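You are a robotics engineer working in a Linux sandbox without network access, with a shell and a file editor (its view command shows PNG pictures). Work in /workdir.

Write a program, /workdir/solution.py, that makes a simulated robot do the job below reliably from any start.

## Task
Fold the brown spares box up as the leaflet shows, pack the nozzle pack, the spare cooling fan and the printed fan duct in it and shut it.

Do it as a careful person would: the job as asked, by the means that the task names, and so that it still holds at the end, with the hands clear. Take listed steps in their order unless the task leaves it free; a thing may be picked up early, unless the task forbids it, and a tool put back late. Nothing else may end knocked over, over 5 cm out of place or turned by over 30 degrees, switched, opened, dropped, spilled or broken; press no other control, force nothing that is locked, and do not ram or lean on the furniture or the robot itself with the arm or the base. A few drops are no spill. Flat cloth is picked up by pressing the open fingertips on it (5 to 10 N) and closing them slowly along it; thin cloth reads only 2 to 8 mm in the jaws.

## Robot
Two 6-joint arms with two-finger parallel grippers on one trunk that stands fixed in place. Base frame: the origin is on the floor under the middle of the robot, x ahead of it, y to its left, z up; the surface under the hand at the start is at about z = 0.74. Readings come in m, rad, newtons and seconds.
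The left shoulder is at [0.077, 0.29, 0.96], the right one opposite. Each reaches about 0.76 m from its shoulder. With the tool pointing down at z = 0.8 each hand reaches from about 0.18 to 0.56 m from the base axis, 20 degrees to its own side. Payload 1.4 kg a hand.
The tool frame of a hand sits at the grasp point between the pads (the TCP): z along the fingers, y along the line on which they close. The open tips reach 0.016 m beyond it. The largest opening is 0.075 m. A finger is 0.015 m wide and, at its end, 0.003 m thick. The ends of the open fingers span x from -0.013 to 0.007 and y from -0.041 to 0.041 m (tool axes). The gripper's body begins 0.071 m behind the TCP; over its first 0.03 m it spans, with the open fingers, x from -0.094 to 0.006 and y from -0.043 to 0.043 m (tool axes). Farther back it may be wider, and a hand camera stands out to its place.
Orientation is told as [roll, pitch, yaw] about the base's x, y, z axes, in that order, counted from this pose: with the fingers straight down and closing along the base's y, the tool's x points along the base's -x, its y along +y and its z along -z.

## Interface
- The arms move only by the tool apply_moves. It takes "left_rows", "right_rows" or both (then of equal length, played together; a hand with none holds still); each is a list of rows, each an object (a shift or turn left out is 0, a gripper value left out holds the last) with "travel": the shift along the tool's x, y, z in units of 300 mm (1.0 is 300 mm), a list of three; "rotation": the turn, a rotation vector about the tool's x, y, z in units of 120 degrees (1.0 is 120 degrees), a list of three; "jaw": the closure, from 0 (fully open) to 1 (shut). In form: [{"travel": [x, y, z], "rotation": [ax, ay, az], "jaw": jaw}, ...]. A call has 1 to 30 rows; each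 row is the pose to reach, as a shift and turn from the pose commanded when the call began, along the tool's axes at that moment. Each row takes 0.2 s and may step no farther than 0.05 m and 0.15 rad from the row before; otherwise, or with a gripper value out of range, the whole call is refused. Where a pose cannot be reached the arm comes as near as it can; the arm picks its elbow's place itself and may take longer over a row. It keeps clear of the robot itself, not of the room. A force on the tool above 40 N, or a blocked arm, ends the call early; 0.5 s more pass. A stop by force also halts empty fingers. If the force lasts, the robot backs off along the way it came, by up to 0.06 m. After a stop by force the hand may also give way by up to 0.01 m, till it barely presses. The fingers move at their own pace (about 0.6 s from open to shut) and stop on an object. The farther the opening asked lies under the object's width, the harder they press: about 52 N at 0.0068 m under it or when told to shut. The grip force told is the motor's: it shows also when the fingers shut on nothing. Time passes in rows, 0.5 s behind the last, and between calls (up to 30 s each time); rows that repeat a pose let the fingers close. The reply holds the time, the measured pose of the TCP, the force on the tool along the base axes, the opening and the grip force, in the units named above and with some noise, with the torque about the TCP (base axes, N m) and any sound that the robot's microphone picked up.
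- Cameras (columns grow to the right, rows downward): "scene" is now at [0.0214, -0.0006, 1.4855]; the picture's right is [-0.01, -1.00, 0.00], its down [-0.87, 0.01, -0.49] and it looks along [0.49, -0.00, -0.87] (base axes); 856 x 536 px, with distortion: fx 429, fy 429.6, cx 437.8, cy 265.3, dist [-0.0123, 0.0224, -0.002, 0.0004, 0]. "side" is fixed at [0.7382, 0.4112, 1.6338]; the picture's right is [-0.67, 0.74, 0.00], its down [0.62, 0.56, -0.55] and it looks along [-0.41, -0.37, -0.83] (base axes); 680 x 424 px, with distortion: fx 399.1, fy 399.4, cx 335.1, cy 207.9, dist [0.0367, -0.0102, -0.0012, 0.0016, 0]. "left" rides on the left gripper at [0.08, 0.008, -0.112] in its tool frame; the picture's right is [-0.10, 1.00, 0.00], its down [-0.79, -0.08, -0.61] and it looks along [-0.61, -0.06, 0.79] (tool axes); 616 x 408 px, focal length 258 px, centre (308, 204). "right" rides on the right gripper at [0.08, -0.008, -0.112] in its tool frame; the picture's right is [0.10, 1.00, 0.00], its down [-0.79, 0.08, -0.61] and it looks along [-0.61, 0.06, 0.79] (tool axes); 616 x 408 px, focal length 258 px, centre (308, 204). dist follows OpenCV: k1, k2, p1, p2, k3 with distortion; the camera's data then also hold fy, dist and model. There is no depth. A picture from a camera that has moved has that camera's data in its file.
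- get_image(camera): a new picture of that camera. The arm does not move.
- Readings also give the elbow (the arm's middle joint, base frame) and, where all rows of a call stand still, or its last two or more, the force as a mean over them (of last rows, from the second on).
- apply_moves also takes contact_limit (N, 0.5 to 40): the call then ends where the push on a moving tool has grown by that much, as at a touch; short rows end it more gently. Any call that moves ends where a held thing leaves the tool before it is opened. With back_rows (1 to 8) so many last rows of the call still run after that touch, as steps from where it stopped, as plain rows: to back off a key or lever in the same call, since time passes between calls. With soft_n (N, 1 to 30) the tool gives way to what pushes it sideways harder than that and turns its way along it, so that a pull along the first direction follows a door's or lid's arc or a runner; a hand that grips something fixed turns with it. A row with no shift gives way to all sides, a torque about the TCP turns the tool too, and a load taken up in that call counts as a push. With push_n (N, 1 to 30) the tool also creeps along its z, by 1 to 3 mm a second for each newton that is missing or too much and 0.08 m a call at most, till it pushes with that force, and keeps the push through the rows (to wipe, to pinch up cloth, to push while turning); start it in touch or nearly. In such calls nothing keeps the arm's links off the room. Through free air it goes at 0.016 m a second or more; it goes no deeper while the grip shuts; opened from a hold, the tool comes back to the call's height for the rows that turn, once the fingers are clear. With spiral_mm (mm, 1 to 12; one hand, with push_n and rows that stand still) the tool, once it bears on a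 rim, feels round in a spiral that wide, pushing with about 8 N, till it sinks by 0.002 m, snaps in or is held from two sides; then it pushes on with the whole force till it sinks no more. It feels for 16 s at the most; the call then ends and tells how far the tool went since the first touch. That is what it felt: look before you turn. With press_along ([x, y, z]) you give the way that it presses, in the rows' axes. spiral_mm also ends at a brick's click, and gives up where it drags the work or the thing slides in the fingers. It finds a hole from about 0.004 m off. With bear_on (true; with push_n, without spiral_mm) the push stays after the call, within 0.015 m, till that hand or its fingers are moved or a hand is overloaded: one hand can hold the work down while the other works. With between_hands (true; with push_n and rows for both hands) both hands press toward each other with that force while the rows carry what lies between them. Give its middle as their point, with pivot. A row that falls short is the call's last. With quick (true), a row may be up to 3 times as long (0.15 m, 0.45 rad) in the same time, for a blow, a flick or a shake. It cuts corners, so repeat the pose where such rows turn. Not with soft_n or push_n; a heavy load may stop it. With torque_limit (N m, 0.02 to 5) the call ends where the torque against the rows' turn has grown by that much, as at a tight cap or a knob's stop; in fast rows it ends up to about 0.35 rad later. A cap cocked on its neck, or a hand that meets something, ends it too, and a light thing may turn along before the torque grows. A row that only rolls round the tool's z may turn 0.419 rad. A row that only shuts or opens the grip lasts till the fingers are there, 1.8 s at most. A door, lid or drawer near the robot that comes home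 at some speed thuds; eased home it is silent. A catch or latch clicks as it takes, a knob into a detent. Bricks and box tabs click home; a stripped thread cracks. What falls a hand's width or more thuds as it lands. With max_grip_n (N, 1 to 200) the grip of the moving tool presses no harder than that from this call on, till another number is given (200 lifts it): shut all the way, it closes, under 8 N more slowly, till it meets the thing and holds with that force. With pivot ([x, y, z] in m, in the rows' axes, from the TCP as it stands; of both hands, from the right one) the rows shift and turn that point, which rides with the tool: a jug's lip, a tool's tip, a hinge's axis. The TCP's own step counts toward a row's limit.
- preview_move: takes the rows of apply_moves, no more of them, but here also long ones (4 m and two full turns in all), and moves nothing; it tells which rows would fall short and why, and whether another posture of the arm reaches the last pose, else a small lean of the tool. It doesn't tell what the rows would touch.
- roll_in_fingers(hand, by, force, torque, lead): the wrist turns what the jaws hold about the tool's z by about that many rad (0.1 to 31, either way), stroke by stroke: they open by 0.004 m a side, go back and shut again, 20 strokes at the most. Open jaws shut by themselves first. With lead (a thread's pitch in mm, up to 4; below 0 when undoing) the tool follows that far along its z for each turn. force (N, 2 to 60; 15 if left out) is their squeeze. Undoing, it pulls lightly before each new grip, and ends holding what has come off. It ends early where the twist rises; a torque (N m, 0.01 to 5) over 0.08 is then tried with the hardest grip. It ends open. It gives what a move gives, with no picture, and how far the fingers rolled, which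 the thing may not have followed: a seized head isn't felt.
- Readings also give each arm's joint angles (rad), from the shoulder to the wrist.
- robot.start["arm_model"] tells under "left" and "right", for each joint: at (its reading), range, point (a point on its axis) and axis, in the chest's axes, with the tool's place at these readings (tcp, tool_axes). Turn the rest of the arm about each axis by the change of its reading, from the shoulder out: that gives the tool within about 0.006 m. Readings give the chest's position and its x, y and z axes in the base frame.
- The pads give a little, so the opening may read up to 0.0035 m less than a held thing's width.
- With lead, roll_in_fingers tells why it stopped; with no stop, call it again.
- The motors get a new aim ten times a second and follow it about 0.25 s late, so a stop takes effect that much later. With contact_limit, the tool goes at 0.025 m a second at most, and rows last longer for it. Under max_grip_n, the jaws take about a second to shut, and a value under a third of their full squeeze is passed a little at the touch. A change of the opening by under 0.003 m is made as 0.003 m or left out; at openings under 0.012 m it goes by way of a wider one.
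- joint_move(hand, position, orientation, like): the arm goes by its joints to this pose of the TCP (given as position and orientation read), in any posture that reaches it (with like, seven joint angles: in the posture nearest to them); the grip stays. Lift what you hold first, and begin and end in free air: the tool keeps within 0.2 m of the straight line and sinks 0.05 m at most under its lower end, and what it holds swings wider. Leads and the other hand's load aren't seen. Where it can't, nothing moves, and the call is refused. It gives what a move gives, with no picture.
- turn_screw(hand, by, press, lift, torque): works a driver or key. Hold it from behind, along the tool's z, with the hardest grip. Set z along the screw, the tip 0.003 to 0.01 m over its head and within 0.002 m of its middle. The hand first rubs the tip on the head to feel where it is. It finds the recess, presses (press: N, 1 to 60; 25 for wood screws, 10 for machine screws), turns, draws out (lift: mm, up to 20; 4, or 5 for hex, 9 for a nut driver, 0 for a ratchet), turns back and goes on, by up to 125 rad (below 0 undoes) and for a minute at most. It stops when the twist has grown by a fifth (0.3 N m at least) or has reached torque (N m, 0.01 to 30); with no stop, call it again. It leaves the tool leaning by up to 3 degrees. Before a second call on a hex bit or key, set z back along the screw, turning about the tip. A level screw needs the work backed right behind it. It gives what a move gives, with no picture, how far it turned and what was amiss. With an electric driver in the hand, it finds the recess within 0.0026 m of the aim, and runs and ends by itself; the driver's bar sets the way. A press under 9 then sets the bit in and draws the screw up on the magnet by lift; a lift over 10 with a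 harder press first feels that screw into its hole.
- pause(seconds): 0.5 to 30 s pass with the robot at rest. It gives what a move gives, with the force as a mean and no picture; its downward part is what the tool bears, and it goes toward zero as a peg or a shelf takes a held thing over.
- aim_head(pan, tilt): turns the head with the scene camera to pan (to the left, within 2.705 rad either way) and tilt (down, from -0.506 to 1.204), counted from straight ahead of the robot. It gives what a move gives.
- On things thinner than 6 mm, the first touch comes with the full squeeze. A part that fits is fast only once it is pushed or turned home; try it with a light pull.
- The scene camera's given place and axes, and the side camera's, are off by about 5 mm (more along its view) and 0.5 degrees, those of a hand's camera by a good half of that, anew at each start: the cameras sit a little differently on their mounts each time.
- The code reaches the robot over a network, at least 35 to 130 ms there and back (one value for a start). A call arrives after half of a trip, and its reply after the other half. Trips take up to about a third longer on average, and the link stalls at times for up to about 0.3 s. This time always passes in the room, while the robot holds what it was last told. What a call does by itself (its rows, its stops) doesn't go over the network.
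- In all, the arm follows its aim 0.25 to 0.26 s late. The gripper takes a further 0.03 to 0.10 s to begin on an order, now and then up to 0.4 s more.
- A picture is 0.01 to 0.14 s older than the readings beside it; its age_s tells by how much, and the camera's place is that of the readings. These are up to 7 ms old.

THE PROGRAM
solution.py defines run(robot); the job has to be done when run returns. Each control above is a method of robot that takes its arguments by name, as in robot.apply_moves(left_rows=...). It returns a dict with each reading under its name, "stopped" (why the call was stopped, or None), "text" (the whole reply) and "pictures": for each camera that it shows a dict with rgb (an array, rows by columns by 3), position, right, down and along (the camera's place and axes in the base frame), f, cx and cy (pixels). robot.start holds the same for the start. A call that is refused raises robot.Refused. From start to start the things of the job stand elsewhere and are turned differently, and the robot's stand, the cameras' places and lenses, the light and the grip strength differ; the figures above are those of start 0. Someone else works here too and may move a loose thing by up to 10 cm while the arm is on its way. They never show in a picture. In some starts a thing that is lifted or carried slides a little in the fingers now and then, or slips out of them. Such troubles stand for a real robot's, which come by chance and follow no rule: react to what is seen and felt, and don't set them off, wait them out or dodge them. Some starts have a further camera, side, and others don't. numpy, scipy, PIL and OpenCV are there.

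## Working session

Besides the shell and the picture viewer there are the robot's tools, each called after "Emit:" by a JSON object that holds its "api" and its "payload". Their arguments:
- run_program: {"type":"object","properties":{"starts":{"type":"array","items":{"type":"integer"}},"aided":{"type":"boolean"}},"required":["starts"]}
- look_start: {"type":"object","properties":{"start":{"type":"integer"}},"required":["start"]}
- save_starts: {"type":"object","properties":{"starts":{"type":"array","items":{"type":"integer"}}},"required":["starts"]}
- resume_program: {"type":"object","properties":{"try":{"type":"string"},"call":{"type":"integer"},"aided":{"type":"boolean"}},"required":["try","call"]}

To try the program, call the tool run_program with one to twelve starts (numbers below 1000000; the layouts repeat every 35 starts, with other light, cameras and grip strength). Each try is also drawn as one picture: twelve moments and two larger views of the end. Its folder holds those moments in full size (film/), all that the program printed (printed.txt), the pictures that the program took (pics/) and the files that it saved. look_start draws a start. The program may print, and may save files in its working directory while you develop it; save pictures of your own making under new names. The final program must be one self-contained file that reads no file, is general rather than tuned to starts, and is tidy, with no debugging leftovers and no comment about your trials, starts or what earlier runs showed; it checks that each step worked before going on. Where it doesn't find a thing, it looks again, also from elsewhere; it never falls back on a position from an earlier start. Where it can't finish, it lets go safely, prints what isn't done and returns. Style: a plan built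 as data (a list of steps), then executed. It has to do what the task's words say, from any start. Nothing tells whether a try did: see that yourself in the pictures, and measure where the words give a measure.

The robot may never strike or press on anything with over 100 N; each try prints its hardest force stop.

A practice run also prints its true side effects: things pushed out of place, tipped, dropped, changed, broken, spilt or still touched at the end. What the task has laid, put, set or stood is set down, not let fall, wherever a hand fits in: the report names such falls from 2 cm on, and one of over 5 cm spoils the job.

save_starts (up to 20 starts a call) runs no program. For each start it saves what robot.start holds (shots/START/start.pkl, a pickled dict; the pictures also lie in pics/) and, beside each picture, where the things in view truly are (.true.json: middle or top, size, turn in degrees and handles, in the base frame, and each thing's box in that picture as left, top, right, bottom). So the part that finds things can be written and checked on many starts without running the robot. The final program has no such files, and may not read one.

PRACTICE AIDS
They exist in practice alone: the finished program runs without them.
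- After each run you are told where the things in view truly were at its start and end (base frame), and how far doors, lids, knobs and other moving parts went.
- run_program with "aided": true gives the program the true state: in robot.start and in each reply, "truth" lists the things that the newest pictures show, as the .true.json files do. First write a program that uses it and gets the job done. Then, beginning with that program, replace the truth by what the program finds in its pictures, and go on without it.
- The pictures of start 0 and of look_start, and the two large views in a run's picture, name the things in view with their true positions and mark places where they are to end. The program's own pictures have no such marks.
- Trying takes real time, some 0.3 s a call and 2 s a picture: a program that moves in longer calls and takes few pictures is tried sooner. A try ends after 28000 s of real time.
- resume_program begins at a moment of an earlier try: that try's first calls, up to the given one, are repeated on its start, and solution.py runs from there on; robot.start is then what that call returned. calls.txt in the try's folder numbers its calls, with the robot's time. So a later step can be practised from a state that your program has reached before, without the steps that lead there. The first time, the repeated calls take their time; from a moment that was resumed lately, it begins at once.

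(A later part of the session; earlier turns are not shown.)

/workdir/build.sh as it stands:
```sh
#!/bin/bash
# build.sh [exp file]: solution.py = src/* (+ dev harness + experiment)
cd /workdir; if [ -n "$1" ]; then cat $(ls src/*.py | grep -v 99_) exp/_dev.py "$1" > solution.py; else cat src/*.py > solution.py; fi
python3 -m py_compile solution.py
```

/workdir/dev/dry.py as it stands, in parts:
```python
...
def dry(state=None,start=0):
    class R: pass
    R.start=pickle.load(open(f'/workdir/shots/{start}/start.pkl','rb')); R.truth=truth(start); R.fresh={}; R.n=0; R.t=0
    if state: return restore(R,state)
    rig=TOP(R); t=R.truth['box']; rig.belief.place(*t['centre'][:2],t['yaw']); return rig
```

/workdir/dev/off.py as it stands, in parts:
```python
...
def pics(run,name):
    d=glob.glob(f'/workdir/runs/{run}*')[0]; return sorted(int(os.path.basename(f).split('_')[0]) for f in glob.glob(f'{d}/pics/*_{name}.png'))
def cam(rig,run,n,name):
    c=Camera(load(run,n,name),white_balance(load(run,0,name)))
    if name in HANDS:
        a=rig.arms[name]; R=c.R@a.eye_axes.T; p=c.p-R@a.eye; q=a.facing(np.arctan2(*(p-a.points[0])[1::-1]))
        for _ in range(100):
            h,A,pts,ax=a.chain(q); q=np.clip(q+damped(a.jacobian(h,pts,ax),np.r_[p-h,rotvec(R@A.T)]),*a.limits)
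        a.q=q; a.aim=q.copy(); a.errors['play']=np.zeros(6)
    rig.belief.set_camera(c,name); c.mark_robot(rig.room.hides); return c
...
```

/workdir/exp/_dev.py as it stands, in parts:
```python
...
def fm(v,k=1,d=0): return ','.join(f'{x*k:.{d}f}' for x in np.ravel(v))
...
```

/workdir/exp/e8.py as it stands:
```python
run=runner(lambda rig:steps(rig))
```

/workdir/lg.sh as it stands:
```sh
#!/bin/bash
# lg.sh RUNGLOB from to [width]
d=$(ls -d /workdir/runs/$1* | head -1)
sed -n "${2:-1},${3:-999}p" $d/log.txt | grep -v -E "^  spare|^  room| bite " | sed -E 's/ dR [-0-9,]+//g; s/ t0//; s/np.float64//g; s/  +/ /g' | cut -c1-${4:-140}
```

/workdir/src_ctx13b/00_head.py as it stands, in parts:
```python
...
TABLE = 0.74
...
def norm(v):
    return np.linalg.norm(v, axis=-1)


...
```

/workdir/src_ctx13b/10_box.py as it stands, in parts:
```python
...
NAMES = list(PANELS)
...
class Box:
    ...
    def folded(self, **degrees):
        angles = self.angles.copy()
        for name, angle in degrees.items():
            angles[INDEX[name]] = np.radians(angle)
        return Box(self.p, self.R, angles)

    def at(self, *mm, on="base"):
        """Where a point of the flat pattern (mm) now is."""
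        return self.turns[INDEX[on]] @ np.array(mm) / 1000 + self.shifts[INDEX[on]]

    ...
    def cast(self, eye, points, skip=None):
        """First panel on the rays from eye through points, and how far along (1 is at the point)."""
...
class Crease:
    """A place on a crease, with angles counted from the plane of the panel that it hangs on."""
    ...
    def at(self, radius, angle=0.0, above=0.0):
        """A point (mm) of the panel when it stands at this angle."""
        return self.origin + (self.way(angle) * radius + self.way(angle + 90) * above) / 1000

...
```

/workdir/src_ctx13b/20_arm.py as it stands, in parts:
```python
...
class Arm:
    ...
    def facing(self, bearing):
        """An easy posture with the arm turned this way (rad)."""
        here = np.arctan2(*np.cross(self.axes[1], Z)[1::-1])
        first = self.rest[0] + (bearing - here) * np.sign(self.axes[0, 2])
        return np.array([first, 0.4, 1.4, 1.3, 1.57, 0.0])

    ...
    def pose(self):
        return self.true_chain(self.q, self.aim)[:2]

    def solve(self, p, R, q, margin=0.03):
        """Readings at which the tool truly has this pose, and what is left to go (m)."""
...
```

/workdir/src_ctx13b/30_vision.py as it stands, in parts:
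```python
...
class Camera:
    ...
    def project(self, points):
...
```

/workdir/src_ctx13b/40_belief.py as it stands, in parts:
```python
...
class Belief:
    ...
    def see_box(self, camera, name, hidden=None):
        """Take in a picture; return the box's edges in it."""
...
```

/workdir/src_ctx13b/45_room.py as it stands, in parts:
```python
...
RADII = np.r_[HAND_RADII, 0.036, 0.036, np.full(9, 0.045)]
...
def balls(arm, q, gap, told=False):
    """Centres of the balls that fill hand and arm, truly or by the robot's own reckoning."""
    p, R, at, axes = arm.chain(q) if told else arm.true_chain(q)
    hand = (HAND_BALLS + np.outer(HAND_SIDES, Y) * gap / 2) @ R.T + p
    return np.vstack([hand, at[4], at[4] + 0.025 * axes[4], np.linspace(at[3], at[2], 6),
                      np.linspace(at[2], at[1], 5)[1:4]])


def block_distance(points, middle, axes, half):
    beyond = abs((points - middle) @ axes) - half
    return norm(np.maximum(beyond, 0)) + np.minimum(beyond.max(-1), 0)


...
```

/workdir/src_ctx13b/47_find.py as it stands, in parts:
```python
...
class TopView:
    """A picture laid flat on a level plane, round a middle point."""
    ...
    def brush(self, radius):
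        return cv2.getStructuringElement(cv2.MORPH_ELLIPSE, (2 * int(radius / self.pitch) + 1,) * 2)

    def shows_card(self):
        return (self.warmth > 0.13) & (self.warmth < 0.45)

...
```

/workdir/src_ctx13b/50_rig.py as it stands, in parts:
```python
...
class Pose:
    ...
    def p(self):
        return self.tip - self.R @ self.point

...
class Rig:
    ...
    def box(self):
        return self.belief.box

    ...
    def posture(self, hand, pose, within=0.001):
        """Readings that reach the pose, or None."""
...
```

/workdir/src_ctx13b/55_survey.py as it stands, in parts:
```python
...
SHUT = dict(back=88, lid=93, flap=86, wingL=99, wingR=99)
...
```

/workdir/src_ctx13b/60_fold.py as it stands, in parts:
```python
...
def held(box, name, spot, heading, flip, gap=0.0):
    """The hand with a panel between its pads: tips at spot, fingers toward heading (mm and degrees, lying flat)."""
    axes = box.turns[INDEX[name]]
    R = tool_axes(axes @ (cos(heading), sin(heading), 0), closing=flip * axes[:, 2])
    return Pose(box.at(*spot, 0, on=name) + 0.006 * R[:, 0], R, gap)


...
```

```bash
cd /workdir && ./build.sh exp/e8.py; grep -h "  pinch side\|  slide" runs/072_start54/log.txt runs/070_start19/log.txt | head -12 | cut -c1-80; cat > tmp/s1.py <<'E'
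import sys; sys.path.insert(0,'/workdir/dev')
from dry import *
rig=dry('087_start89:3'); a=rig.arms['left']
def why(pose,touch=NAMES):
    q=rig.posture('left',pose,1); q,short=a.solve(pose.p,pose.R,a.facing(np.arctan2(*(pose.p-a.points[0])[1::-1])))
    P=balls(a,q,pose.gap)
    return f'short {short*1e3:.0f} lim {fm(np.minimum(q-a.limits[0],a.limits[1]-q),1,1)} '+' '.join(f'{k[:4]} {1e3*(block_distance(P,*b)-RADII).min():.0f}' for k,b in rig.room.blocks.items() if k in('trunk','leaflet'))
for ang in (62,75,86):
  for pitch,flip in ((0,1),(20,1),(-20,1),(0,-1),(20,-1),(-20,-1)):
    print(ang,pitch,flip,why(held(rig.box.folded(sideR=ang),'sideR',(119,0),180+pitch,flip)))
rig=dry('087_start89:2')
h=a.points[0]+0.38*X; print([norm(Crease(rig.box,s).origin-h) for s in ('sideL','sideR')])
E
python3 tmp/s1.py; ./lg.sh 087_start95 345 367 150
```

```text
  pinch sideR start 0 inset 3 0 -1 -30 45 [50. 45. 50.]
  pinch sideR start 18 inset 16 0 -1 -30 60 [94. 59. 48.]
  pinch sideR start 48 inset 30 25 -1 -15 60 [146.  30.  19.]
  slide ('sideR', 25, 20, -1) 5 4 447,210,741
  pinch sideL start 0 inset 3 0 -1 0 40 [44. 39. 51.]
  pinch sideL start 2 inset 3 0 1 0 40 [44. 39. 51.]
  pinch sideL start 0 inset 3 0 1 -15 40 [44. 39. 51.]
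  pinch sideL start 13 inset 15 0 -1 0 40 [63. 39. 56.]
  pinch sideL start 31 inset 21 0 -1 0 35 [141.  35.  14.]
  pinch sideL start 78 inset 45 0 -1 0 60 [162.  30.  19.]
  pinch sideL start 83 inset 45 0 -1 0 60 [165.  30.  17.]
  pinch sideL start 83 inset 45 0 1 -15 60 [165.  30.  16.]
62 0 1 short 77 lim 2.7,0.6,0.3,0.0,1.1,0.0 trun 47 leaf 117
62 20 1 short 55 lim 2.7,0.4,0.1,0.0,0.9,0.0 trun 38 leaf 103
62 -20 1 short 112 lim 2.8,0.6,0.4,0.0,1.4,0.0 trun 51 leaf 128
62 0 -1 short 94 lim 2.8,0.5,0.0,0.0,1.2,1.3 trun 40 leaf 127
62 20 -1 short 59 lim 2.8,0.5,0.0,0.1,0.9,1.4 trun 40 leaf 121
62 -20 -1 short 137 lim 2.7,0.5,0.1,0.0,1.4,1.3 trun 42 leaf 132
75 0 1 short 70 lim 2.8,0.8,0.6,0.2,1.3,0.0 trun 59 leaf 134
75 20 1 short 57 lim 2.7,0.5,0.2,0.1,1.0,0.0 trun 43 leaf 111
75 -20 1 short 101 lim 2.8,0.6,0.3,0.0,1.5,0.0 trun 51 leaf 136
75 0 -1 short 74 lim 2.7,0.5,0.0,0.0,1.3,1.4 trun 42 leaf 140
75 20 -1 short 24 lim 2.8,0.5,0.0,0.2,1.1,1.4 trun 43 leaf 125
75 -20 -1 short 113 lim 2.6,0.5,0.1,0.0,1.5,1.4 trun 41 leaf 141
86 0 1 short 74 lim 2.8,0.6,0.1,0.0,1.4,0.0 trun 45 leaf 133
86 20 1 short 65 lim 2.7,0.9,0.9,0.6,1.2,0.0 trun 69 leaf 132
86 -20 1 short 100 lim 2.7,0.8,0.6,0.2,1.5,0.0 trun 60 leaf 149
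86 0 -1 short 60 lim 2.6,0.5,0.0,0.0,1.5,1.4 trun 43 leaf 147
86 20 -1 short 0 lim 2.7,0.8,0.6,0.5,1.3,1.4 trun 61 leaf 130
86 -20 -1 short 96 lim 2.6,0.5,0.0,0.0,1.4,1.5 trun 40 leaf 144
[np.float64(0.3443638515076207), np.float64(0.3023434075256102)]
443 out l:-4,32,50 e -4,6,-7 F -0,1,5 g56/1 | r:-1,-93,64 e -1,-1,-2 F 2,1,-0 g0/40 | box -9,-0,-0 y1 lid=94 flap=85
444 home 91 l:-4,32,50 e -4,5,-1 F -2,3,11 g54/6 | r:-1,-93,64 e -1,-1,-2 F 2,1,-1 g0/40 | box -9,-2,-0 y1 
446 off l:-4,81,90 e -0,-1,0 F -2,-1,-0 g75/0 | r:-1,-93,64 e -1,-1,-2 F 3,2,-1 g0/40 | box -8,-3,-0 y1 
 look 449 r 358/456 3,3,-0 [0/0] 
 outside 305 89,94
!! SETBACK the lid is not shut with its wings and flap inside shut_lid
449 at l:-88,341,239 e 2,-2,1 F -0,-1,-1 g75/0 | r:-103,-74,199 e -1,-2,-1 F -3,-4,-2 g75/0 | box -5,-0,-0 y1 
 box 0.93 402,143,740 2
 look 456 l 276/430 1,-1,-1 [0/0] flap=60/84
 look 457 l 243/395 -0,2,1 [0/0] flap=60/84
 look 462 r 307/480 -1,2,-2 [0/0] lid=88/95
 outside 305 90,88
!! SETBACK the lid is not shut with its wings and flap inside shut_lid
462 at l:-87,347,238 e -1,2,-1 F -1,-1,0 g75/0 | r:-68,-22,198 e 1,2,-2 F -6,-9,-4 g75/0 | box -2,2,-0 y1 
 box 0.94 403,143,740 2
 look 468 l 276/391 3,-2,-1 [0/0] flap=55/84
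 look 469 l 268/364 -0,1,1 [0/0] flap=55/84
 look 474 r 290/476 -2,6,-1 [0/0] lid=88/95
 outside 276 91,88
== mark 28 call 476 t=1421
ALL DONE
```

```bash
cd /workdir && grep -h "  outside" runs/07[29]_*/log.txt runs/08[2357]_*/log.txt | awk '{printf "%s ",$2}'; cat > tmp/o1.py <<'E'
import sys; sys.path.insert(0,'/workdir/dev')
from off import *
run='087_start95'; rig=dry(run+':28'); n=pics(run,'right')[-1]; c=cam(rig,run,n,'right'); self=rig; camera=c
rig.belief.see_box(c,'right',rig.room.hides)
view = TopView(camera, self.box.at(0, 0, 50), (0.125, 0.11), 0.001, self.room.hides)
covered = self.box.folded(**SHUT).cast(camera.p, view.points.reshape(-1, 3))[0] >= 0
covered = cv2.dilate(covered.reshape(view.seen.shape).astype(np.uint8), view.brush(0.004)) > 0
beneath = camera.p + (view.points - camera.p) * (camera.p[2] - TABLE) / (camera.p - view.middle)[2]
wood = block_distance(beneath, *self.room.blocks["board"]) < 0.025
m=view.seen & view.shows_card() & ~covered & ~wood; print(m.sum())
im=c.image.clip(0,255).astype(np.uint8)[...,::-1].copy(); im0=im.copy()
for u,v in c.project(view.points[m]).astype(int): im[v,u]=(255,0,255)
cv2.imwrite('tmp/a.png',np.hstack([im0,im]))
E
python3 tmp/o1.py; grep -n "def shows_card" -A6 src/47_find.py
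```

```text
0 0 0 221 47 0 0 0 0 0 0 2 142 0 0 0 0 88 0 0 82 0 86 100 0 54 146 0 305 305 276 240
39:    def shows_card(self):
40-        return (self.warmth > 0.13) & (self.warmth < 0.45)
41-
42-    def shows_mat(self):
43-        red, green, blue = np.moveaxis(self.rgb, -1, 0)
44-        return self.seen & (green > 1.25 * red + 4) & (green > 1.05 * blue)
45-
```

View /workdir/tmp/a.png

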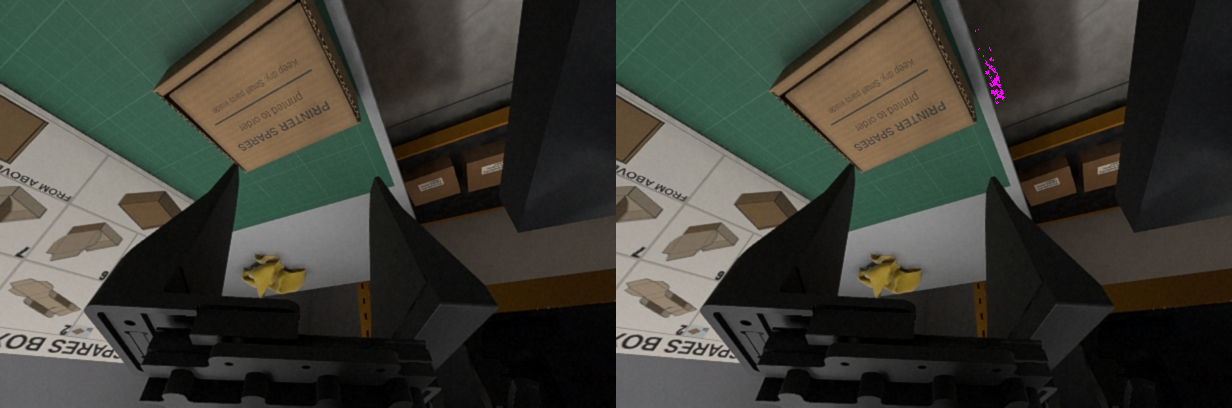

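```bash
cd /workdir && wc -l src/* && cat src/90_plan.py
```

```text
    83 src/00_head.py
   167 src/10_box.py
   154 src/20_arm.py
   156 src/30_vision.py
   236 src/40_belief.py
   117 src/45_room.py
   127 src/47_find.py
   261 src/50_rig.py
   163 src/55_survey.py
   587 src/60_fold.py
   167 src/70_pack.py
   168 src/90_plan.py
     8 src/99_run.py
  2394 total
# ---------------------------------------------------------------- the job

class Job(Packer):

    def raise_side(self, hand, name):
        if self.box[name] < 25:
            self.lay_box(hand, *self.lane)
        self.raise_panel(hand, name, 49.2, 89, 84, beyond=6, places=(0, 20, -20))

    def raise_first_side(self, hand):
        handy = self.arms[hand].points[0] + 0.38 * X
        for name in sorted(("sideL", "sideR"), key=lambda s: norm(Crease(self.box, s).origin - handy) - self.box[s]):
            with suppress(OutOfReach):
                self.raise_panel(hand, name, 49.2, 89, 60, beyond=6, places=(0, 25, -25))
            if self.box[name] > 40:
                return
        raise Setback(f"the {hand} arm reaches neither side")

    def crease_inner_wall(self, enough=47):
        self.raise_panel("left", "inner", 46.8, 54, enough, (3, 41), 0, places=(0, -15, 15, -30, 30))

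    def curl_inner_wall(self):
        for _ in range(4):
            self.crease_inner_wall(44)
            if self.box["inner"] > 85:
                return
            self.pinch("left", "inner", 46.8, 170, [53], range(-20, 21, 5), 30)
            self.gauge("left", "inner", 32, 93)
        if self.box["inner"] <= 85:
            raise Setback("the inner wall does not curl")

    def raise_front_wall(self, enough=47):
        for _ in range(6):
            start = self.box["front"]
            if start > enough:
                return
            inset = np.interp(start, (0, 26, 33), (12, 16, 22))
            peak = self.pinch("left", "front", 56, 89, [inset], (-20, -25, -15, -30), 50)
            self.belief.expect(6, top=self.box["top"], inner=self.box["inner"])
            self.gauge("left", "front", start, rest_angle(peak))
        if self.box["front"] <= enough:
            raise Setback("the front wall does not stay up")

    def rolled(self):
        return self.box["front"] > 84 and "click" in self.heard

    def lock_roll(self):
        if not self.rolled():
            self.raise_front_wall(42)
            self.pin("left", [(0, 100, 1.4), (0, 150, 1.4), (-40, 150, 1.4)], 10, (15, 0))
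            self.heard = ""
            self.staple("right")
            self.press_ridge("left")
            self.park("right")
            self.view()
            self.belief.loosen(0.006, 2)
            self.look("left", self.guesses(ROLL_CHOICES))
        if not self.rolled():
            raise Setback("the tabs are not in their slots")
        self.belief.lock("front", "top", "inner", "sideL", "sideR", "fearL", "fearR")

    def card_outside(self, camera):
        """The area (m2) over which card shows beyond the outline of the shut box."""
        view = TopView(camera, self.box.at(0, 0, 50), (0.125, 0.11), 0.001, self.room.hides)
        covered = self.box.folded(**SHUT).cast(camera.p, view.points.reshape(-1, 3))[0] >= 0
        covered = cv2.dilate(covered.reshape(view.seen.shape).astype(np.uint8), view.brush(0.004)) > 0
        beneath = camera.p + (view.points - camera.p) * (camera.p[2] - TABLE) / (camera.p - view.middle)[2]
        wood = block_distance(beneath, *self.room.blocks["board"]) < 0.025
        return (view.seen & view.shows_card() & ~covered & ~wood).sum() * view.pitch ** 2

    def shut_lid(self):
        if self.box["back"] + self.box["lid"] < 165:
            self.sweep("left", 66)
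            self.tuck_flap("right")
        self.park("left")
        self.view("right")
        self.belief.loosen(0.008, 3)
        outside = self.card_outside(self.look("right", self.guesses([SHUT])))
        log('  outside',round(outside*1e6),fm([self.box['back'],self.box['lid']]))
        if outside > 0.0003:
            self.belief.unsettle("back", "lid")
            raise Setback("the lid is not shut with its wings and flap inside")
        self.park()

    def let_go(self):
        """Take both hands off the work and out of the way; a spare in the fingers stays there."""
        for hand in HANDS:
            here = self.here(hand)
            gap = 0.0 if self.carrying and hand == "right" else min(here.gap + 0.015, OPEN)
            free = here.changed(0.003 * Z, gap=gap)
            with suppress(Setback):
                self.follow(0.004, HOLD, **{hand: [free] * 3 + [free.changed(-0.04 * free.R[:, 2]), above(free, 0.07)]
                                            if here.tip[2] < TABLE + 0.2 else free})
        self.park()
        if self.arms["right"].gap < 0.012:
            self.carrying = None

    def recover(self, nearer):
        """Let go, find everything anew and put the box back in its lane, or a little nearer than that."""
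        self.let_go()
        self.refind_box()
        self.search("leaflet or the board", self.find_surroundings)
        for name in SPARES:
            if name in self.stowed:
                self.note_spare(name, self.box.at(*self.stowed[name][0]), self.box.yaw + self.stowed[name][1])
            elif not (self.carrying and self.carrying[0] == name):
                self.search(name, partial(self.find_spare, name, reach=0.45))
        if self.lane and self.box["lid"] < 50:
            astray = abs(self.box.yaw) > 12 or (abs(self.box_course()[-1].p - self.box.p) > (0.02, 0.04, 1)).any()
            if nearer and not astray:
                self.lane = np.subtract(self.lane, (0.008, 0.012, 0))
                self.slide_box("left", self.box_course())
            if nearer or astray:
                self.lay_box("left", *self.lane)
                self.park("left")

    def give_up(self):
        with suppress(Setback, self.robot.Refused):
            if self.carrying:
                self.set_spare_down("right", partial(self.halts, "right"))
        with suppress(Setback, self.robot.Refused):
            self.let_go()


PLAN = [
    ("find the things", Job.survey),
    ("gauge the left arm", Job.calibrate, "left"),
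    ("look again", Job.survey),
    ("raise one side", Job.raise_first_side, "left"),
    ("lay the box ready", Job.lay_box, "left", 0.108, 0.41, 0.21),
    ("clear the way", Job.park, "left"),
    ("gauge the right arm", Job.calibrate, "right"),
    ("raise the near side", Job.raise_side, "left", "sideL"),
    ("raise the far side", Job.raise_side, "left", "sideR"),
    ("crease the inner wall", Job.crease_inner_wall),
    ("draw the box near", Job.lay_box, "left", 0.075, 0.41, 0.21),
    *[("fold an ear in", Job.fold_ear, "left", ear) for ear in ("fearL", "fearR", "bearR", "bearL")],
    ("curl the inner wall", Job.curl_inner_wall),
    ("raise the front wall", Job.raise_front_wall),
    ("lay the box between the arms", Job.lay_box, "left", 0.105, 0.405, 0.14),
    ("roll the front wall over till its tabs click", Job.lock_roll),
    ("crease the flap", Job.raise_panel, "left", "flap", 39.8, 55, 49),
    *[("fold a wing in", partial(Job.raise_panel, beyond=3, places=(0, 10, -10)), "left", wing, 40.5, 95, 90)
      for wing in ("wingL", "wingR")],
    ("lift the lid", Job.lift_lid, "left"),
    ("stand the back wall up", Job.stand_lid, "left"),
    ("clear the way", Job.park, "left"),
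    *[("pack the " + name, Job.pack, "right", name) for name in BERTHS],
    ("shut the lid", Job.shut_lid),
]


def carry_out(job, label, action, *arguments):
    """Take one step of the plan, starting anew from a fresh look after a setback; returns whether it worked."""
    setbacks = []
    while len(setbacks) < 6:
        try:
            if setbacks:
                job.recover(nearer=isinstance(setbacks[-1], OutOfReach))
            action(job, *arguments)
            return True
        except (Setback, job.robot.Refused) as setback:
            print(f"{label}: {setback}")
            setbacks.append(setback)
            setback_log(job,setback)
    return False
```

```bash
cd /workdir && cat src/70_pack.py
```

```text
# ---------------------------------------------------------------- packing

# Place on the box's floor (mm), and the yaws in the box that suit each spare.
BERTHS = {FAN: ((31, 35), (0, 90, 180, 270)), DUCT: ((-31, 35), (0, 90, 180, 270)), PACK: ((0, -19), (0, 180))}
HOLD = 12             # newtons with which a spare is gripped


def grip_on(name, foot, yaw, side, pitch, play=0.0, skew=0.0):
    """The fingertips at a spare's foot, closing along its y (side 0, 180) or its x (side 90, 270)."""
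    width = np.ptp(SPARES[name], axis=0)[0 if side % 180 else 1]
    if name == DUCT and side % 180:
        foot, width = foot + about(Z, yaw) @ (0, 0.014, 0), 0.028
    R = about(Z, yaw + side + skew) @ about(Y, pitch) @ DOWN
    return Pose(foot + 0.006 * sin(abs(pitch)) * Z, R, min(width + play, OPEN))


def above(pose, height=0.06):
    return pose.changed(height * (Z - 0.4 * pose.R[:, 2]))


class Packer(Folder):
    """Puts the spares in the box."""

    def berths(self, name):
        """Where in the box a spare is to lie: at its own place, or the nearest one that is free."""
        wanted, yaws = BERTHS[name]
        outline = SPARES[name][SPARES[name][:, 2] == 0] * 1000
        rim = np.vstack([outline, (outline + np.roll(outline, 1, 0)) / 2, [[0, 0, 0]]])

        def cost(place):
            points = np.array([self.box.at(*point) for point in rim + (*place, 8)])
            room = min([0.007] + [block_distance(points, *self.room.blocks[other]).min() for other in self.stowed])
            return norm(np.subtract(place, wanted)) / 1000 - 20 * room

        length, width = outline.max(0)[:2]
        grid = product(np.linspace(length - 55, 55 - length, 9), np.linspace(width - 45, 35, 11))
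        place = min([wanted, *grid], key=cost)
        return [(self.box.at(*place, 1.4), self.box.yaw + yaw) for yaw in yaws]

    def halts(self, hand):
        """Free places within easy reach where a spare can be set down to be gripped anew."""
        shoulder, places = self.arms[hand].points[0], []
        for radius, bearing in product((0.42, 0.47, 0.37), range(-15, 46, 6)):
            foot = self.ground(shoulder + about(Z, bearing * -np.sign(shoulder[1])) @ X * radius)
            rim = foot + 0.045 * np.array([(cos(a), sin(a), 0.1) for a in range(0, 360, 45)])
            level = all(self.ground(point)[2] == foot[2] for point in rim) and rim[:, 0].min() > self.table_edge
            room = [block_distance(foot, *block) for key, block in self.room.blocks.items() if key != "board"]
            if level and min(self.box.distance(foot), *room) > 0.06:
                places += [(foot, bearing * -np.sign(shoulder[1]) + yaw) for yaw in range(0, 360, 90)]
        return places[:16]

    def best_setting(self, hand, name, side, pitch, places):
        """How well, where among places and at what pitch a spare gripped in this way can be set down."""
        def worth(way):
            pose = grip_on(name, *places[way[0]], side, way[1], 0.008)
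            ease = self.ease(hand, [above(pose, 0.07), pose.changed(0.006 * Z)], ())
            return min(ease, 0.2) + 1 - (way[1] - pitch) / 60 if ease else 0

        way = max(product(range(len(places)), (pitch, pitch + 12)), key=worth)
        return worth(way), *way

    def plan_move(self, hand, name, places, skews=(0,)):
        """Side, pitch and skew of the grip that takes a spare to one of the places most easily, or None."""
        ways = []
        for side, pitch, skew in product((0, 90, 180, 270), (-15, -30, -45, -52), skews):
            pose = grip_on(name, *self.spares[name], side, pitch, 0.024, skew)
            ease = self.ease(hand, [above(pose), pose.changed(0.006 * Z)], ())
            setting = ease and self.best_setting(hand, name, side, pitch, places)[0]
            if setting:
                narrow = name == DUCT and side % 180 > 0
                score = min(ease, 0.2) + setting + pitch / 400 - abs(skew) / 200 + 0.05 * narrow
                ways.append((score, side, pitch, skew))
        log('  move',name,fm(max(ways),1,2) if ways else None)
        return max(ways)[1:] if ways else None

    def sight(self, hand, name, near):
        """Find a spare by the hand's camera, one in the box from high above; returns how much higher it seems."""
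        inside = self.box.distance(near) < 0.01
        if inside:
            self.view(hand)
        camera = self.look(hand) if inside else self.picture(hand)
        if not self.find_spare(name, camera, near, 0.14, 0.001):
            raise Setback(f"the {name} is not where it should be")
        return 0.0 if inside else self.range_spare(name, camera)

    def take_spare(self, hand, name):
        """Grip a spare and lift it."""
        for _ in range(4):
            self.room.blocks.pop(name, None)
            grip = self.plan_move(hand, name, self.berths(name))
            grip = grip or self.plan_move(hand, name, self.halts(hand), (0, 20, -20))
            if not grip:
                raise Setback(f"the {hand} arm does not reach the {name}")
            (side, pitch, skew), (foot, yaw) = grip, self.spares[name]
            self.go(hand, above(grip_on(name, foot, yaw, side, pitch, 0.05, skew)))
            rise = self.sight(hand, name, foot)
            found, turned = self.spares[name]
            turned = (turned - yaw + ALIKE[name] / 2) % ALIKE[name] - ALIKE[name] / 2
            if norm(found - foot) < 0.025 and abs(turned) < 20:
                break
        else:
            raise Setback(f"the {name} does not stay in one place")
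        self.room.blocks.pop(name)
        pose = partial(grip_on, name, found + 0.7 * rise * Z, yaw + turned, side, pitch, skew=skew)
        wide = pose(0.026)
        self.follow(0.005, **{hand: [above(wide), above(wide, 0.03)] + [wide.changed(z * Z) for z in (0.004, -0.001)]})
        trace('down',self,hand)
        self.follow(0.003, HOLD, 0.02, **{hand: [pose(-0.008)] * 4})
        trace('shut',self,hand)
        if self.arms[hand].gap < pose(-0.014).gap:
            raise Setback(f"the fingers have missed the {name}")
        self.carrying = name, side, pitch
        self.follow(0.006, HOLD, OPEN, **{hand: [pose(-0.008).changed(0.015 * Z), above(pose(-0.008))]})
        trace('lifted',self,hand)

    def set_spare_down(self, hand, find_places):
        """Set the spare in the fingers down at one of the places that find_places gives, if the arm can."""
        (name, side, pitch), places = self.carrying, find_places()
        worth, choice, pitch = self.best_setting(hand, name, side, pitch, places)
        if not worth:
            return False

        def pose(play):
            return grip_on(name, *places[choice], side, pitch, play)

        self.go(hand, above(pose(0), 0.07).changed(gap=0.0))
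        if self.box.distance(pose(0).tip) < 0.01:
            self.room.laden = hand
            try:
                self.look(hand)
            finally:
                self.room.laden = None
            places = find_places()
        if self.arms[hand].gap < 0.012:
            raise Slipped(f"the {name} has left the fingers")
        self.follow(0.005, HOLD, OPEN, **{hand: [above(pose(-0.008), 0.065)]
                                          + [pose(-0.008).changed(z * Z) for z in (0.025, 0.006, -0.002)]})
        trace('set',self,hand)
        loose, self.carrying = pose(0).changed(gap=min(self.arms[hand].gap + 0.01, OPEN)), None
        self.follow(0.002, **{hand: [loose] * 3})
        self.follow(0.005, **{hand: [above(loose, 0.02), above(loose, 0.07)]})
        self.note_spare(name, *places[choice])
        trace('off',self,hand)
        return True

    def packed(self, name):
        """Whether a spare lies in the box, clear of where the wings and the flap will be."""
        foot, yaw = self.spares[name]
        corners = (SPARES[name] @ about(Z, yaw).T + foot - self.box.p) @ self.box.R
        if abs(corners[:, 0]).max() < 0.076 and corners[:, 1].min() > -0.057 and corners[:, 1].max() < 0.082:
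            self.stowed[name] = np.r_[(foot - self.box.p) @ self.box.R[:, :2] * 1000, 1.4], yaw - self.box.yaw
        return name in self.stowed

    def pack(self, hand, name):
        for _ in range(3):
            if not self.carrying:
                if self.packed(name):
                    return
                self.take_spare(hand, name)
            if not (self.set_spare_down(hand, partial(self.berths, name))
                    or self.set_spare_down(hand, partial(self.halts, hand))):
                raise Setback(f"the {hand} arm finds no place for the {name}")
            self.sight(hand, name, self.spares[name][0])
        if not self.packed(name):
            raise Setback(f"the {name} is not in the box")
```

```bash
cd /workdir && sed -n 1,300p src/60_fold.py
```

```text
# ---------------------------------------------------------------- folding

SETTING = 10          # seconds for which a crease is held bent


def rest_angle(peak):
    """Where a crease springs back to after it was held at this angle."""
    return max(0.0, 0.61 * peak - 2.3)


def peak_for(rest):
    return (rest + 2.3) / 0.61


def pinch_course(length, start, inset, most_lean, peak):
    """Panel angle, lean of the hand and gap (degrees, mm) while a panel is pinched up.

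    One fingertip presses on the card inset mm inside the crease. The other finger takes the panel's edge, and
    the hand leans over so that the edge need not slide on it until the panel is steep enough to do so.
    """
    def edge(angle):
        return np.array([inset + length * cos(angle) + 1.4 * sin(angle), length * sin(angle) - 1.4 * cos(angle) - 1.4])

    course, height = [], max(edge(start)[1], 0)
    for angle in np.arange(start, peak + 2, 2.0):
        corner = edge(angle)
        lean = np.degrees(np.arctan2(corner[1], corner[0]) - np.arcsin(min(1, height / norm(corner))))
        if lean > most_lean and angle - most_lean < 42:
            break
        lean = min(max([lean, min(angle - 55, 30)] + [row[1] for row in course[-1:]]), most_lean)
        closing = np.array([cos(lean), sin(lean)])
        if corner @ closing < 4:
            break
        across = (inset * sin(angle) + 1.4 + 1.4 * cos(angle)) / sin(angle - lean) if angle > 90 + lean else np.inf
        course.append((angle, lean, across if angle > 90 + lean else corner @ closing))
    return course


def held(box, name, spot, heading, flip, gap=0.0):
    """The hand with a panel between its pads: tips at spot, fingers toward heading (mm and degrees, lying flat)."""
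    axes = box.turns[INDEX[name]]
    R = tool_axes(axes @ (cos(heading), sin(heading), 0), closing=flip * axes[:, 2])
    return Pose(box.at(*spot, 0, on=name) + 0.006 * R[:, 0], R, gap)


class Folder(Surveyor):
    """Folds single creases."""

    def __init__(self, robot):
        super().__init__(robot)
        self.lane = None      # how far inside the table's edge the box has to lie at least, and its best x and y
        self.tried = []       # pinches made; one that has to be made again is made in another way if it can be

    def plan_pinch(self, hand, name, length, start, insets, peak, places, leans):
        """The way of pinching that gets the panel farthest: inset, place along the crease, finger, pitch, lean."""
        ways, touching = [], moved_by(name)
        for inset, along, inner, pitch in product(insets, places, (1, -1), (0, -15, -30)):
            pose = partial(self.pinch_pose, Crease(self.box, name, along), inset, inner, pitch)
            for lean in leans:
                course = pinch_course(length, start, inset, lean, peak)
                rows = course[:-1:8] + course[-1:]
                wide = pose((0, rows[0][1], rows[0][2] + 12), 22, 0.3 * (start < 9))
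                ease = self.ease(hand, [wide] + [pose(row, 22) for row in rows], touching)
                if ease:
                    score = min(course[-1][0], peak) + 40 * min(ease, 0.3) - abs(pitch) / 5 - abs(along) / 20
                    score -= 15 * self.tried.count((name, round(start / 15), inner, pitch))
                    ways.append((score - abs(inset - insets[0]) / 3, inset, along, inner, pitch, lean))
                    break
        if not ways:
            raise OutOfReach(f"the {hand} arm does not reach the {name}")
        return max(ways)[1:]

    @staticmethod
    def pinch_pose(crease, inset, inner, pitch, row, press=0.0, share=0.0, brace=0.0):
        """The hand presses (N), with a share of that on the outer finger, and braces inward so as not to slip."""
        angle, lean, gap = row
        force = -press * (crease.up + np.interp(angle, (80, 120), (0, brace)) * crease.out)
        return Pose(crease.at(-inset, 0, 1.4), crease.astride(90 + lean, inner, pitch), min(gap / 1000, OPEN), inner,
                    force, np.cross(crease.way(lean) * share * gap / 1000, force))

    def pinch(self, hand, name, length, peak, insets, places=(0,), steepest=60):
        """One stroke that bends a panel up from card that lies on the table; returns the angle reached."""
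        start = max(0.0, self.box[name])
        leans = [lean for lean in (60, 50, 45, 40, 35, 30, 25, 20) if lean <= min(steepest, 45 if start < 9 else 60)]
        inset, along, inner, pitch, lean = self.plan_pinch(hand, name, length, start, insets, peak, places, leans)
        course = pinch_course(length, start, inset, lean, peak)
        brace = min(0.3, 0.1 * sum(way[0] == name and way[1] > 4 for way in self.tried))
        self.tried.append((name, round(start / 15), inner, pitch))
        log('  pinch',name,f'start {start:.0f} inset {inset:.0f} b{brace:.1f}',along,inner,pitch,lean,np.round(course[-1]))

        def pose(row, *load):
            return self.pinch_pose(crease, inset, inner, pitch, row, *load, brace=brace)

        def extent(box):
            alike = [panel for panel in moved_by(name) if abs(AXIS[INDEX[panel]] @ AXIS[INDEX[name]]) > 0.5]
            corners = np.vstack([box.corners(panel) for panel in alike])
            return ((corners - crease.origin) @ np.column_stack([crease.out, crease.up])).max(0) * 1000

        crease = Crease(self.box, name, along)
        width, height = extent(self.box)
        wide = (*course[0][:2], max(course[0][2], inset + width) + 12)
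        aside = crease.out * max(0, wide[2] - 75) / 1000
        over = crease.up * (height + 22) / 1000 + aside
        self.go(hand, pose(wide).changed(over))
        self.look(hand)
        crease = Crease(self.box, name, along)
        flat = 0.2 * (start < 9)
        self.belief.unsettle(name)
        self.follow(0.005, **{hand: [pose(wide).changed(over), pose(wide).changed(0.005 * crease.up + aside),
                                     pose(wide).changed(0.003 * crease.up), pose(wide).changed(-0.001 * crease.up),
                                     pose(wide, 22, 1.5 * flat)]})
        self.follow(0.002, 10, 0.006, **{hand: [pose(course[0], 22, flat)] * 3})
        trace('bite',self,hand)
        rest, lean = rest_angle(course[-1][0]), course[-1][1]
        width, height = extent(self.box.folded(**{name: rest}))
        loose = (rest, 0.4 * lean, min(74, inset + max(width, 0) + 14))
        away = pose(loose).changed(crease.up * (max(height, length) + 15) / 1000)
        try:
            self.follow(0.006, 10, 0.005, **{hand: [pose(row, 22) for row in course[2:-1:3] + course[-1:]]})
            trace('bent',self,hand)
            self.wait(SETTING)
            self.follow(**{hand: [pose((0, lean, course[-1][2] + 6), 15), pose(loose, 12), pose(loose), away]})
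        except Setback:
            eased = self.goal[hand].by(inner).changed(0.004 * crease.up, gap=OPEN)
            self.follow(**{hand: [eased, away.changed(0.01 * Z, gap=OPEN)]})
        trace('off',self,hand)
        self.belief.loosen(0.006, 2)
        if course[-1][0] > 130:
            self.belief.expect(10, **{ear: self.box[ear] for ear in moved_by(name)[1:]})
        return course[-1][0]

    def raise_panel(self, hand, name, length, rest, enough, inside=(3, 45), beyond=10, **options):
        """Pinch a panel up till it stays at an angle of enough or more, aiming at rest."""
        for _ in range(8):
            start = max(0.0, self.box[name])
            if start >= enough:
                return
            beyond += 6 * (start > enough - 12)
            inset = inside[0] if start < 9 else np.clip(63 - length * cos(start), *inside)
            insets = [inset] + [inset - less for less in (8, 16) if inset - less > inside[0]]
            peak = peak_for(rest) + beyond if rest < 92 or start > 50 else 105
            peak = self.pinch(hand, name, length, peak, insets, **options)
            self.gauge(hand, name, min(start, 60), max(start, rest_angle(peak - 0.8 * beyond)))
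        if self.box[name] < enough:
            raise Setback(f"the {name} does not stay up")

    def grip_card(self, hand, wide, shut):
        """Move in on a panel with the fingers apart and shut them on its faces."""
        self.follow(0.005, **{hand: [wide.changed(-0.03 * wide.R[:, 2]), wide]})
        self.follow(0.004, **{hand: [shut] * 3})
        trace('grip %.1f' % (self.arms[hand].gap*1e3),self,hand)
        if not 0.0007 < self.arms[hand].gap < 0.005:
            raise Setback("the fingers have missed the card")

    def plan_ear(self, hand, name, peak, holds):
        """The grip on an ear's faces that turns it farthest, its angles and the arm's postures."""
        sx, sy = np.sign(PIVOT[INDEX[name], :2])
        ways, start = [], self.box[name]
        for pitch, flip in product((0, 12, -12, 24, -24), (1, -1)):
            grip = (sx * 117, sy * 106), 90 + 90 * sx + pitch, flip
            for first in (start, start + 12, start + 24):
                angles = np.linspace(first, peak, int((peak - first) / 8) + 2)
                poses = [held(self.box.folded(**{name: a}), name, *grip, CARD) for a in angles]
                postures, margins = self.rehearse(hand, poses, moved_by(name))
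                if len(postures) > 2:
                    room = min(self.plan_pin(OTHER[hand], *holds, postures[::3])[0], 0.3)
                    angles = angles[:len(postures)]
                    score = angles[-1] + 20 * min(margins[-1], 0.3) - (first - start) / 4 - abs(pitch) / 5
                    ways.append((score + 30 * room + 1000 * min(room, 0), -len(ways), grip, angles, postures))
                    break
        if not ways:
            raise OutOfReach(f"the {hand} arm does not reach the {name}")
        return max(ways)[2:]

    def bend_ear(self, hand, name, peak):
        """Grip an ear by its faces and turn it inward while the other hand holds the box; returns the angle reached."""
        side, sx = "side" + name[-1], np.sign(PIVOT[INDEX[name], 0])
        holds = [(-sx * 55, -92, 1.4), (-sx * 72, -100, 1.4)], (-35, -45, -20)
        grip, angles, postures = self.plan_ear(hand, name, peak, holds)
        log('  bend',name,fm(np.hstack(grip)),np.round(angles[[0,-1]]))

        def pose(angle, gap=0.0, back=0.0, upright=True):
            there = held(self.box.folded(**{name: angle, side: 88 if upright else self.box[side]}), name, *grip, gap)
            return there.changed(-back * there.R[:, 2], force=-2 * Z * (upright and not gap))

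        wide = 0.024 + (angles[0] - self.box[name]) / 900
        self.go(hand, pose(angles[0], wide, 0.035, False))
        self.pin(OTHER[hand], holds[0], 10, holds[1], postures[::3])
        self.look(hand)
        self.belief.unsettle(name)
        self.grip_card(hand, pose(angles[0], wide, upright=False), pose(angles[0], upright=False))
        self.follow(**{hand: [pose(angle) for angle in angles]})
        trace('bent',self,'lr')
        self.wait(SETTING)
        rest = max(rest_angle(angles[-1]), angles[0])
        self.follow(**{hand: [pose(angle) for angle in np.linspace(angles[-1], rest, 6)]})
        self.follow(**{hand: [pose(rest, 0.024)] * 3 + [pose(rest, 0.024, 0.035)]})
        self.unpin(OTHER[hand])
        self.park(OTHER[hand])
        trace('off',self,hand)
        self.belief.loosen(0.005, 2, 3)
        return angles[-1]

    def fold_ear(self, hand, name):
        for _ in range(4):
            start = self.box[name]
            if start > 82:
                return
            peak = self.bend_ear(hand, name, peak_for(92))
            self.gauge(hand, name, start, max(start, rest_angle(peak)))
        if self.box[name] <= 82:
            raise Setback(f"the {name} does not stay in")

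    def box_course(self):
        """The box on its way to lying square in its lane, within easy reach and clear of board and leaflet."""
        box, (inside, x, y) = self.box, self.lane
        middle = box.at(*BLANK_MIDDLE)
        rim = np.einsum("nij,nj->ni", box.turns[EDGE_PANEL], EDGE_POINT) + box.shifts[EDGE_PANEL]
        rim = (rim[::4] - middle) @ box.R
        xs, ys = self.table_edge + np.arange(inside, 0.3, 0.01), np.arange(0.08, 0.42, 0.01)
        grid, course = np.array(list(product(xs, ys, [middle[2]]))), []
        handy = np.array([x, y + BLANK_MIDDLE[1] / 1000, middle[2]])
        for yaw in np.linspace(box.yaw, 0, int(abs(box.yaw) / 10) + 2)[1:]:
            R = about(Z, yaw)
            room = [block_distance(grid[:, None] + rim @ R.T, *self.room.blocks[name]) for name in ("board", "leaflet")]
            cost = norm((grid - handy) * (2, 1, 0)) + 30 * np.maximum(0.025 - np.min(room, (0, 2)), 0)
            course.append(Box(grid[cost.argmin()] - R @ BLANK_MIDDLE / 1000, R, box.angles))
        return course

    def slide_box(self, hand, course):
        """Grip a raised side and take the box along as much of the course as the arm can."""
        def poses(name, along, pitch, flip):
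            sx = AWAY[INDEX[name], 0]
            return [held(box, name, (sx * 119, along), 90 + 90 * sx + pitch, flip) for box in [self.box] + course]

        def worth(way):
            postures, margins = self.rehearse(hand, poses(*way))
            return len(postures) + min(margins[-1], 0.4) - abs(way[2]) / 300 - abs(way[1]) / 600 if postures else 0

        sides = [name for name in ("sideL", "sideR") if self.box[name] > 25]
        way = max(product(sides, (0, 25, -25), (0, 20, -20), (1, -1)), key=worth)
        count = int(worth(way) + 0.2)
        log('  slide',way,count,len(course),fm(course[-1].p,1e3))
        if count < 2:
            raise Setback(f"the {hand} arm cannot move the box")

        def opened(pose, back):
            return pose.changed(-back * pose.R[:, 2], gap=0.03)

        self.go(hand, opened(poses(*way)[0], 0.04))
        self.look(hand)
        stroke = poses(*way)[:count]
        self.grip_card(hand, opened(stroke[0], 0), stroke[0])
        self.follow(0.006, **{hand: [pose.changed(force=-Z) for pose in stroke[1:]]})
        trace('slid',self,hand)
        self.follow(**{hand: [opened(stroke[-1], 0)] * 3 + [opened(stroke[-1], 0.04)]})
        self.belief.place(*course[count - 2].p[:2], course[count - 2].yaw, 0.008, 4)
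        self.look(hand)
        trace('off',self,hand)

    def lay_box(self, hand, *lane):
        self.lane = lane
        for _ in range(6):
            course = self.box_course()
            if abs(self.box.yaw) < 5 and (abs(course[-1].p - self.box.p) < (0.012, 0.03, 1)).all():
                return
            self.slide_box(hand, course)
        raise Setback("the box does not slide into place")

    def pin_pose(self, spot, yaw, lean, pitch):
        return Pose(self.box.at(*spot), self.box.R @ about(X, -lean) @ about(Z, yaw) @ about(Y, pitch) @ DOWN, 0.0)

    def plan_pin(self, hand, spots, leans, others=(), boxes=()):
        """The worth and the way of holding the box down on one of these spots (mm).

        The hand leans toward the lid by one of leans. It stays clear of the other arm in the postures others,
        and of the box as it will be in boxes.
        """
        arm, others = self.arms[hand], [(q, 0.04) for q in others]

        def worth(way):
            there = self.pin_pose(*way).changed(0.003 * Z)
            postures, margins = self.rehearse(hand, [there], ())
            if not postures:
                return -2
            q, (_, yaw, lean, pitch) = postures[0], way
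            points, strain = balls(arm, q, 0.0), arm.straining(q, there.tip, -10 * Z, np.zeros(3))
            aloof = norm(points - there.tip) > 0.02
            room = min([self.room.clearance(hand, q, 0.0), self.room.apart(hand, q, 0.0, others, strain)]
                       + [(box.distance(points) - RADII)[aloof].min() + 0.01 for box in boxes])
            awkward = abs(pitch) + abs(lean - leans[0]) + abs(yaw) / 5
            return min(margins[0], 0.3) + 20 * min(room, 0.02) - awkward / 300

        return max((worth(way), way) for way in product(spots, range(-135, 181, 45), leans, (0, -15, -30, 15)))

    def pin(self, hand, spots, push, leans, others=(), boxes=()):
        """Hold the box down with the shut fingertips."""
        worth, way = self.plan_pin(hand, spots, leans, [*others, self.arms[OTHER[hand]].q], boxes)
        log('  pin',way,round(worth,2))
        if worth < -0.05:
```

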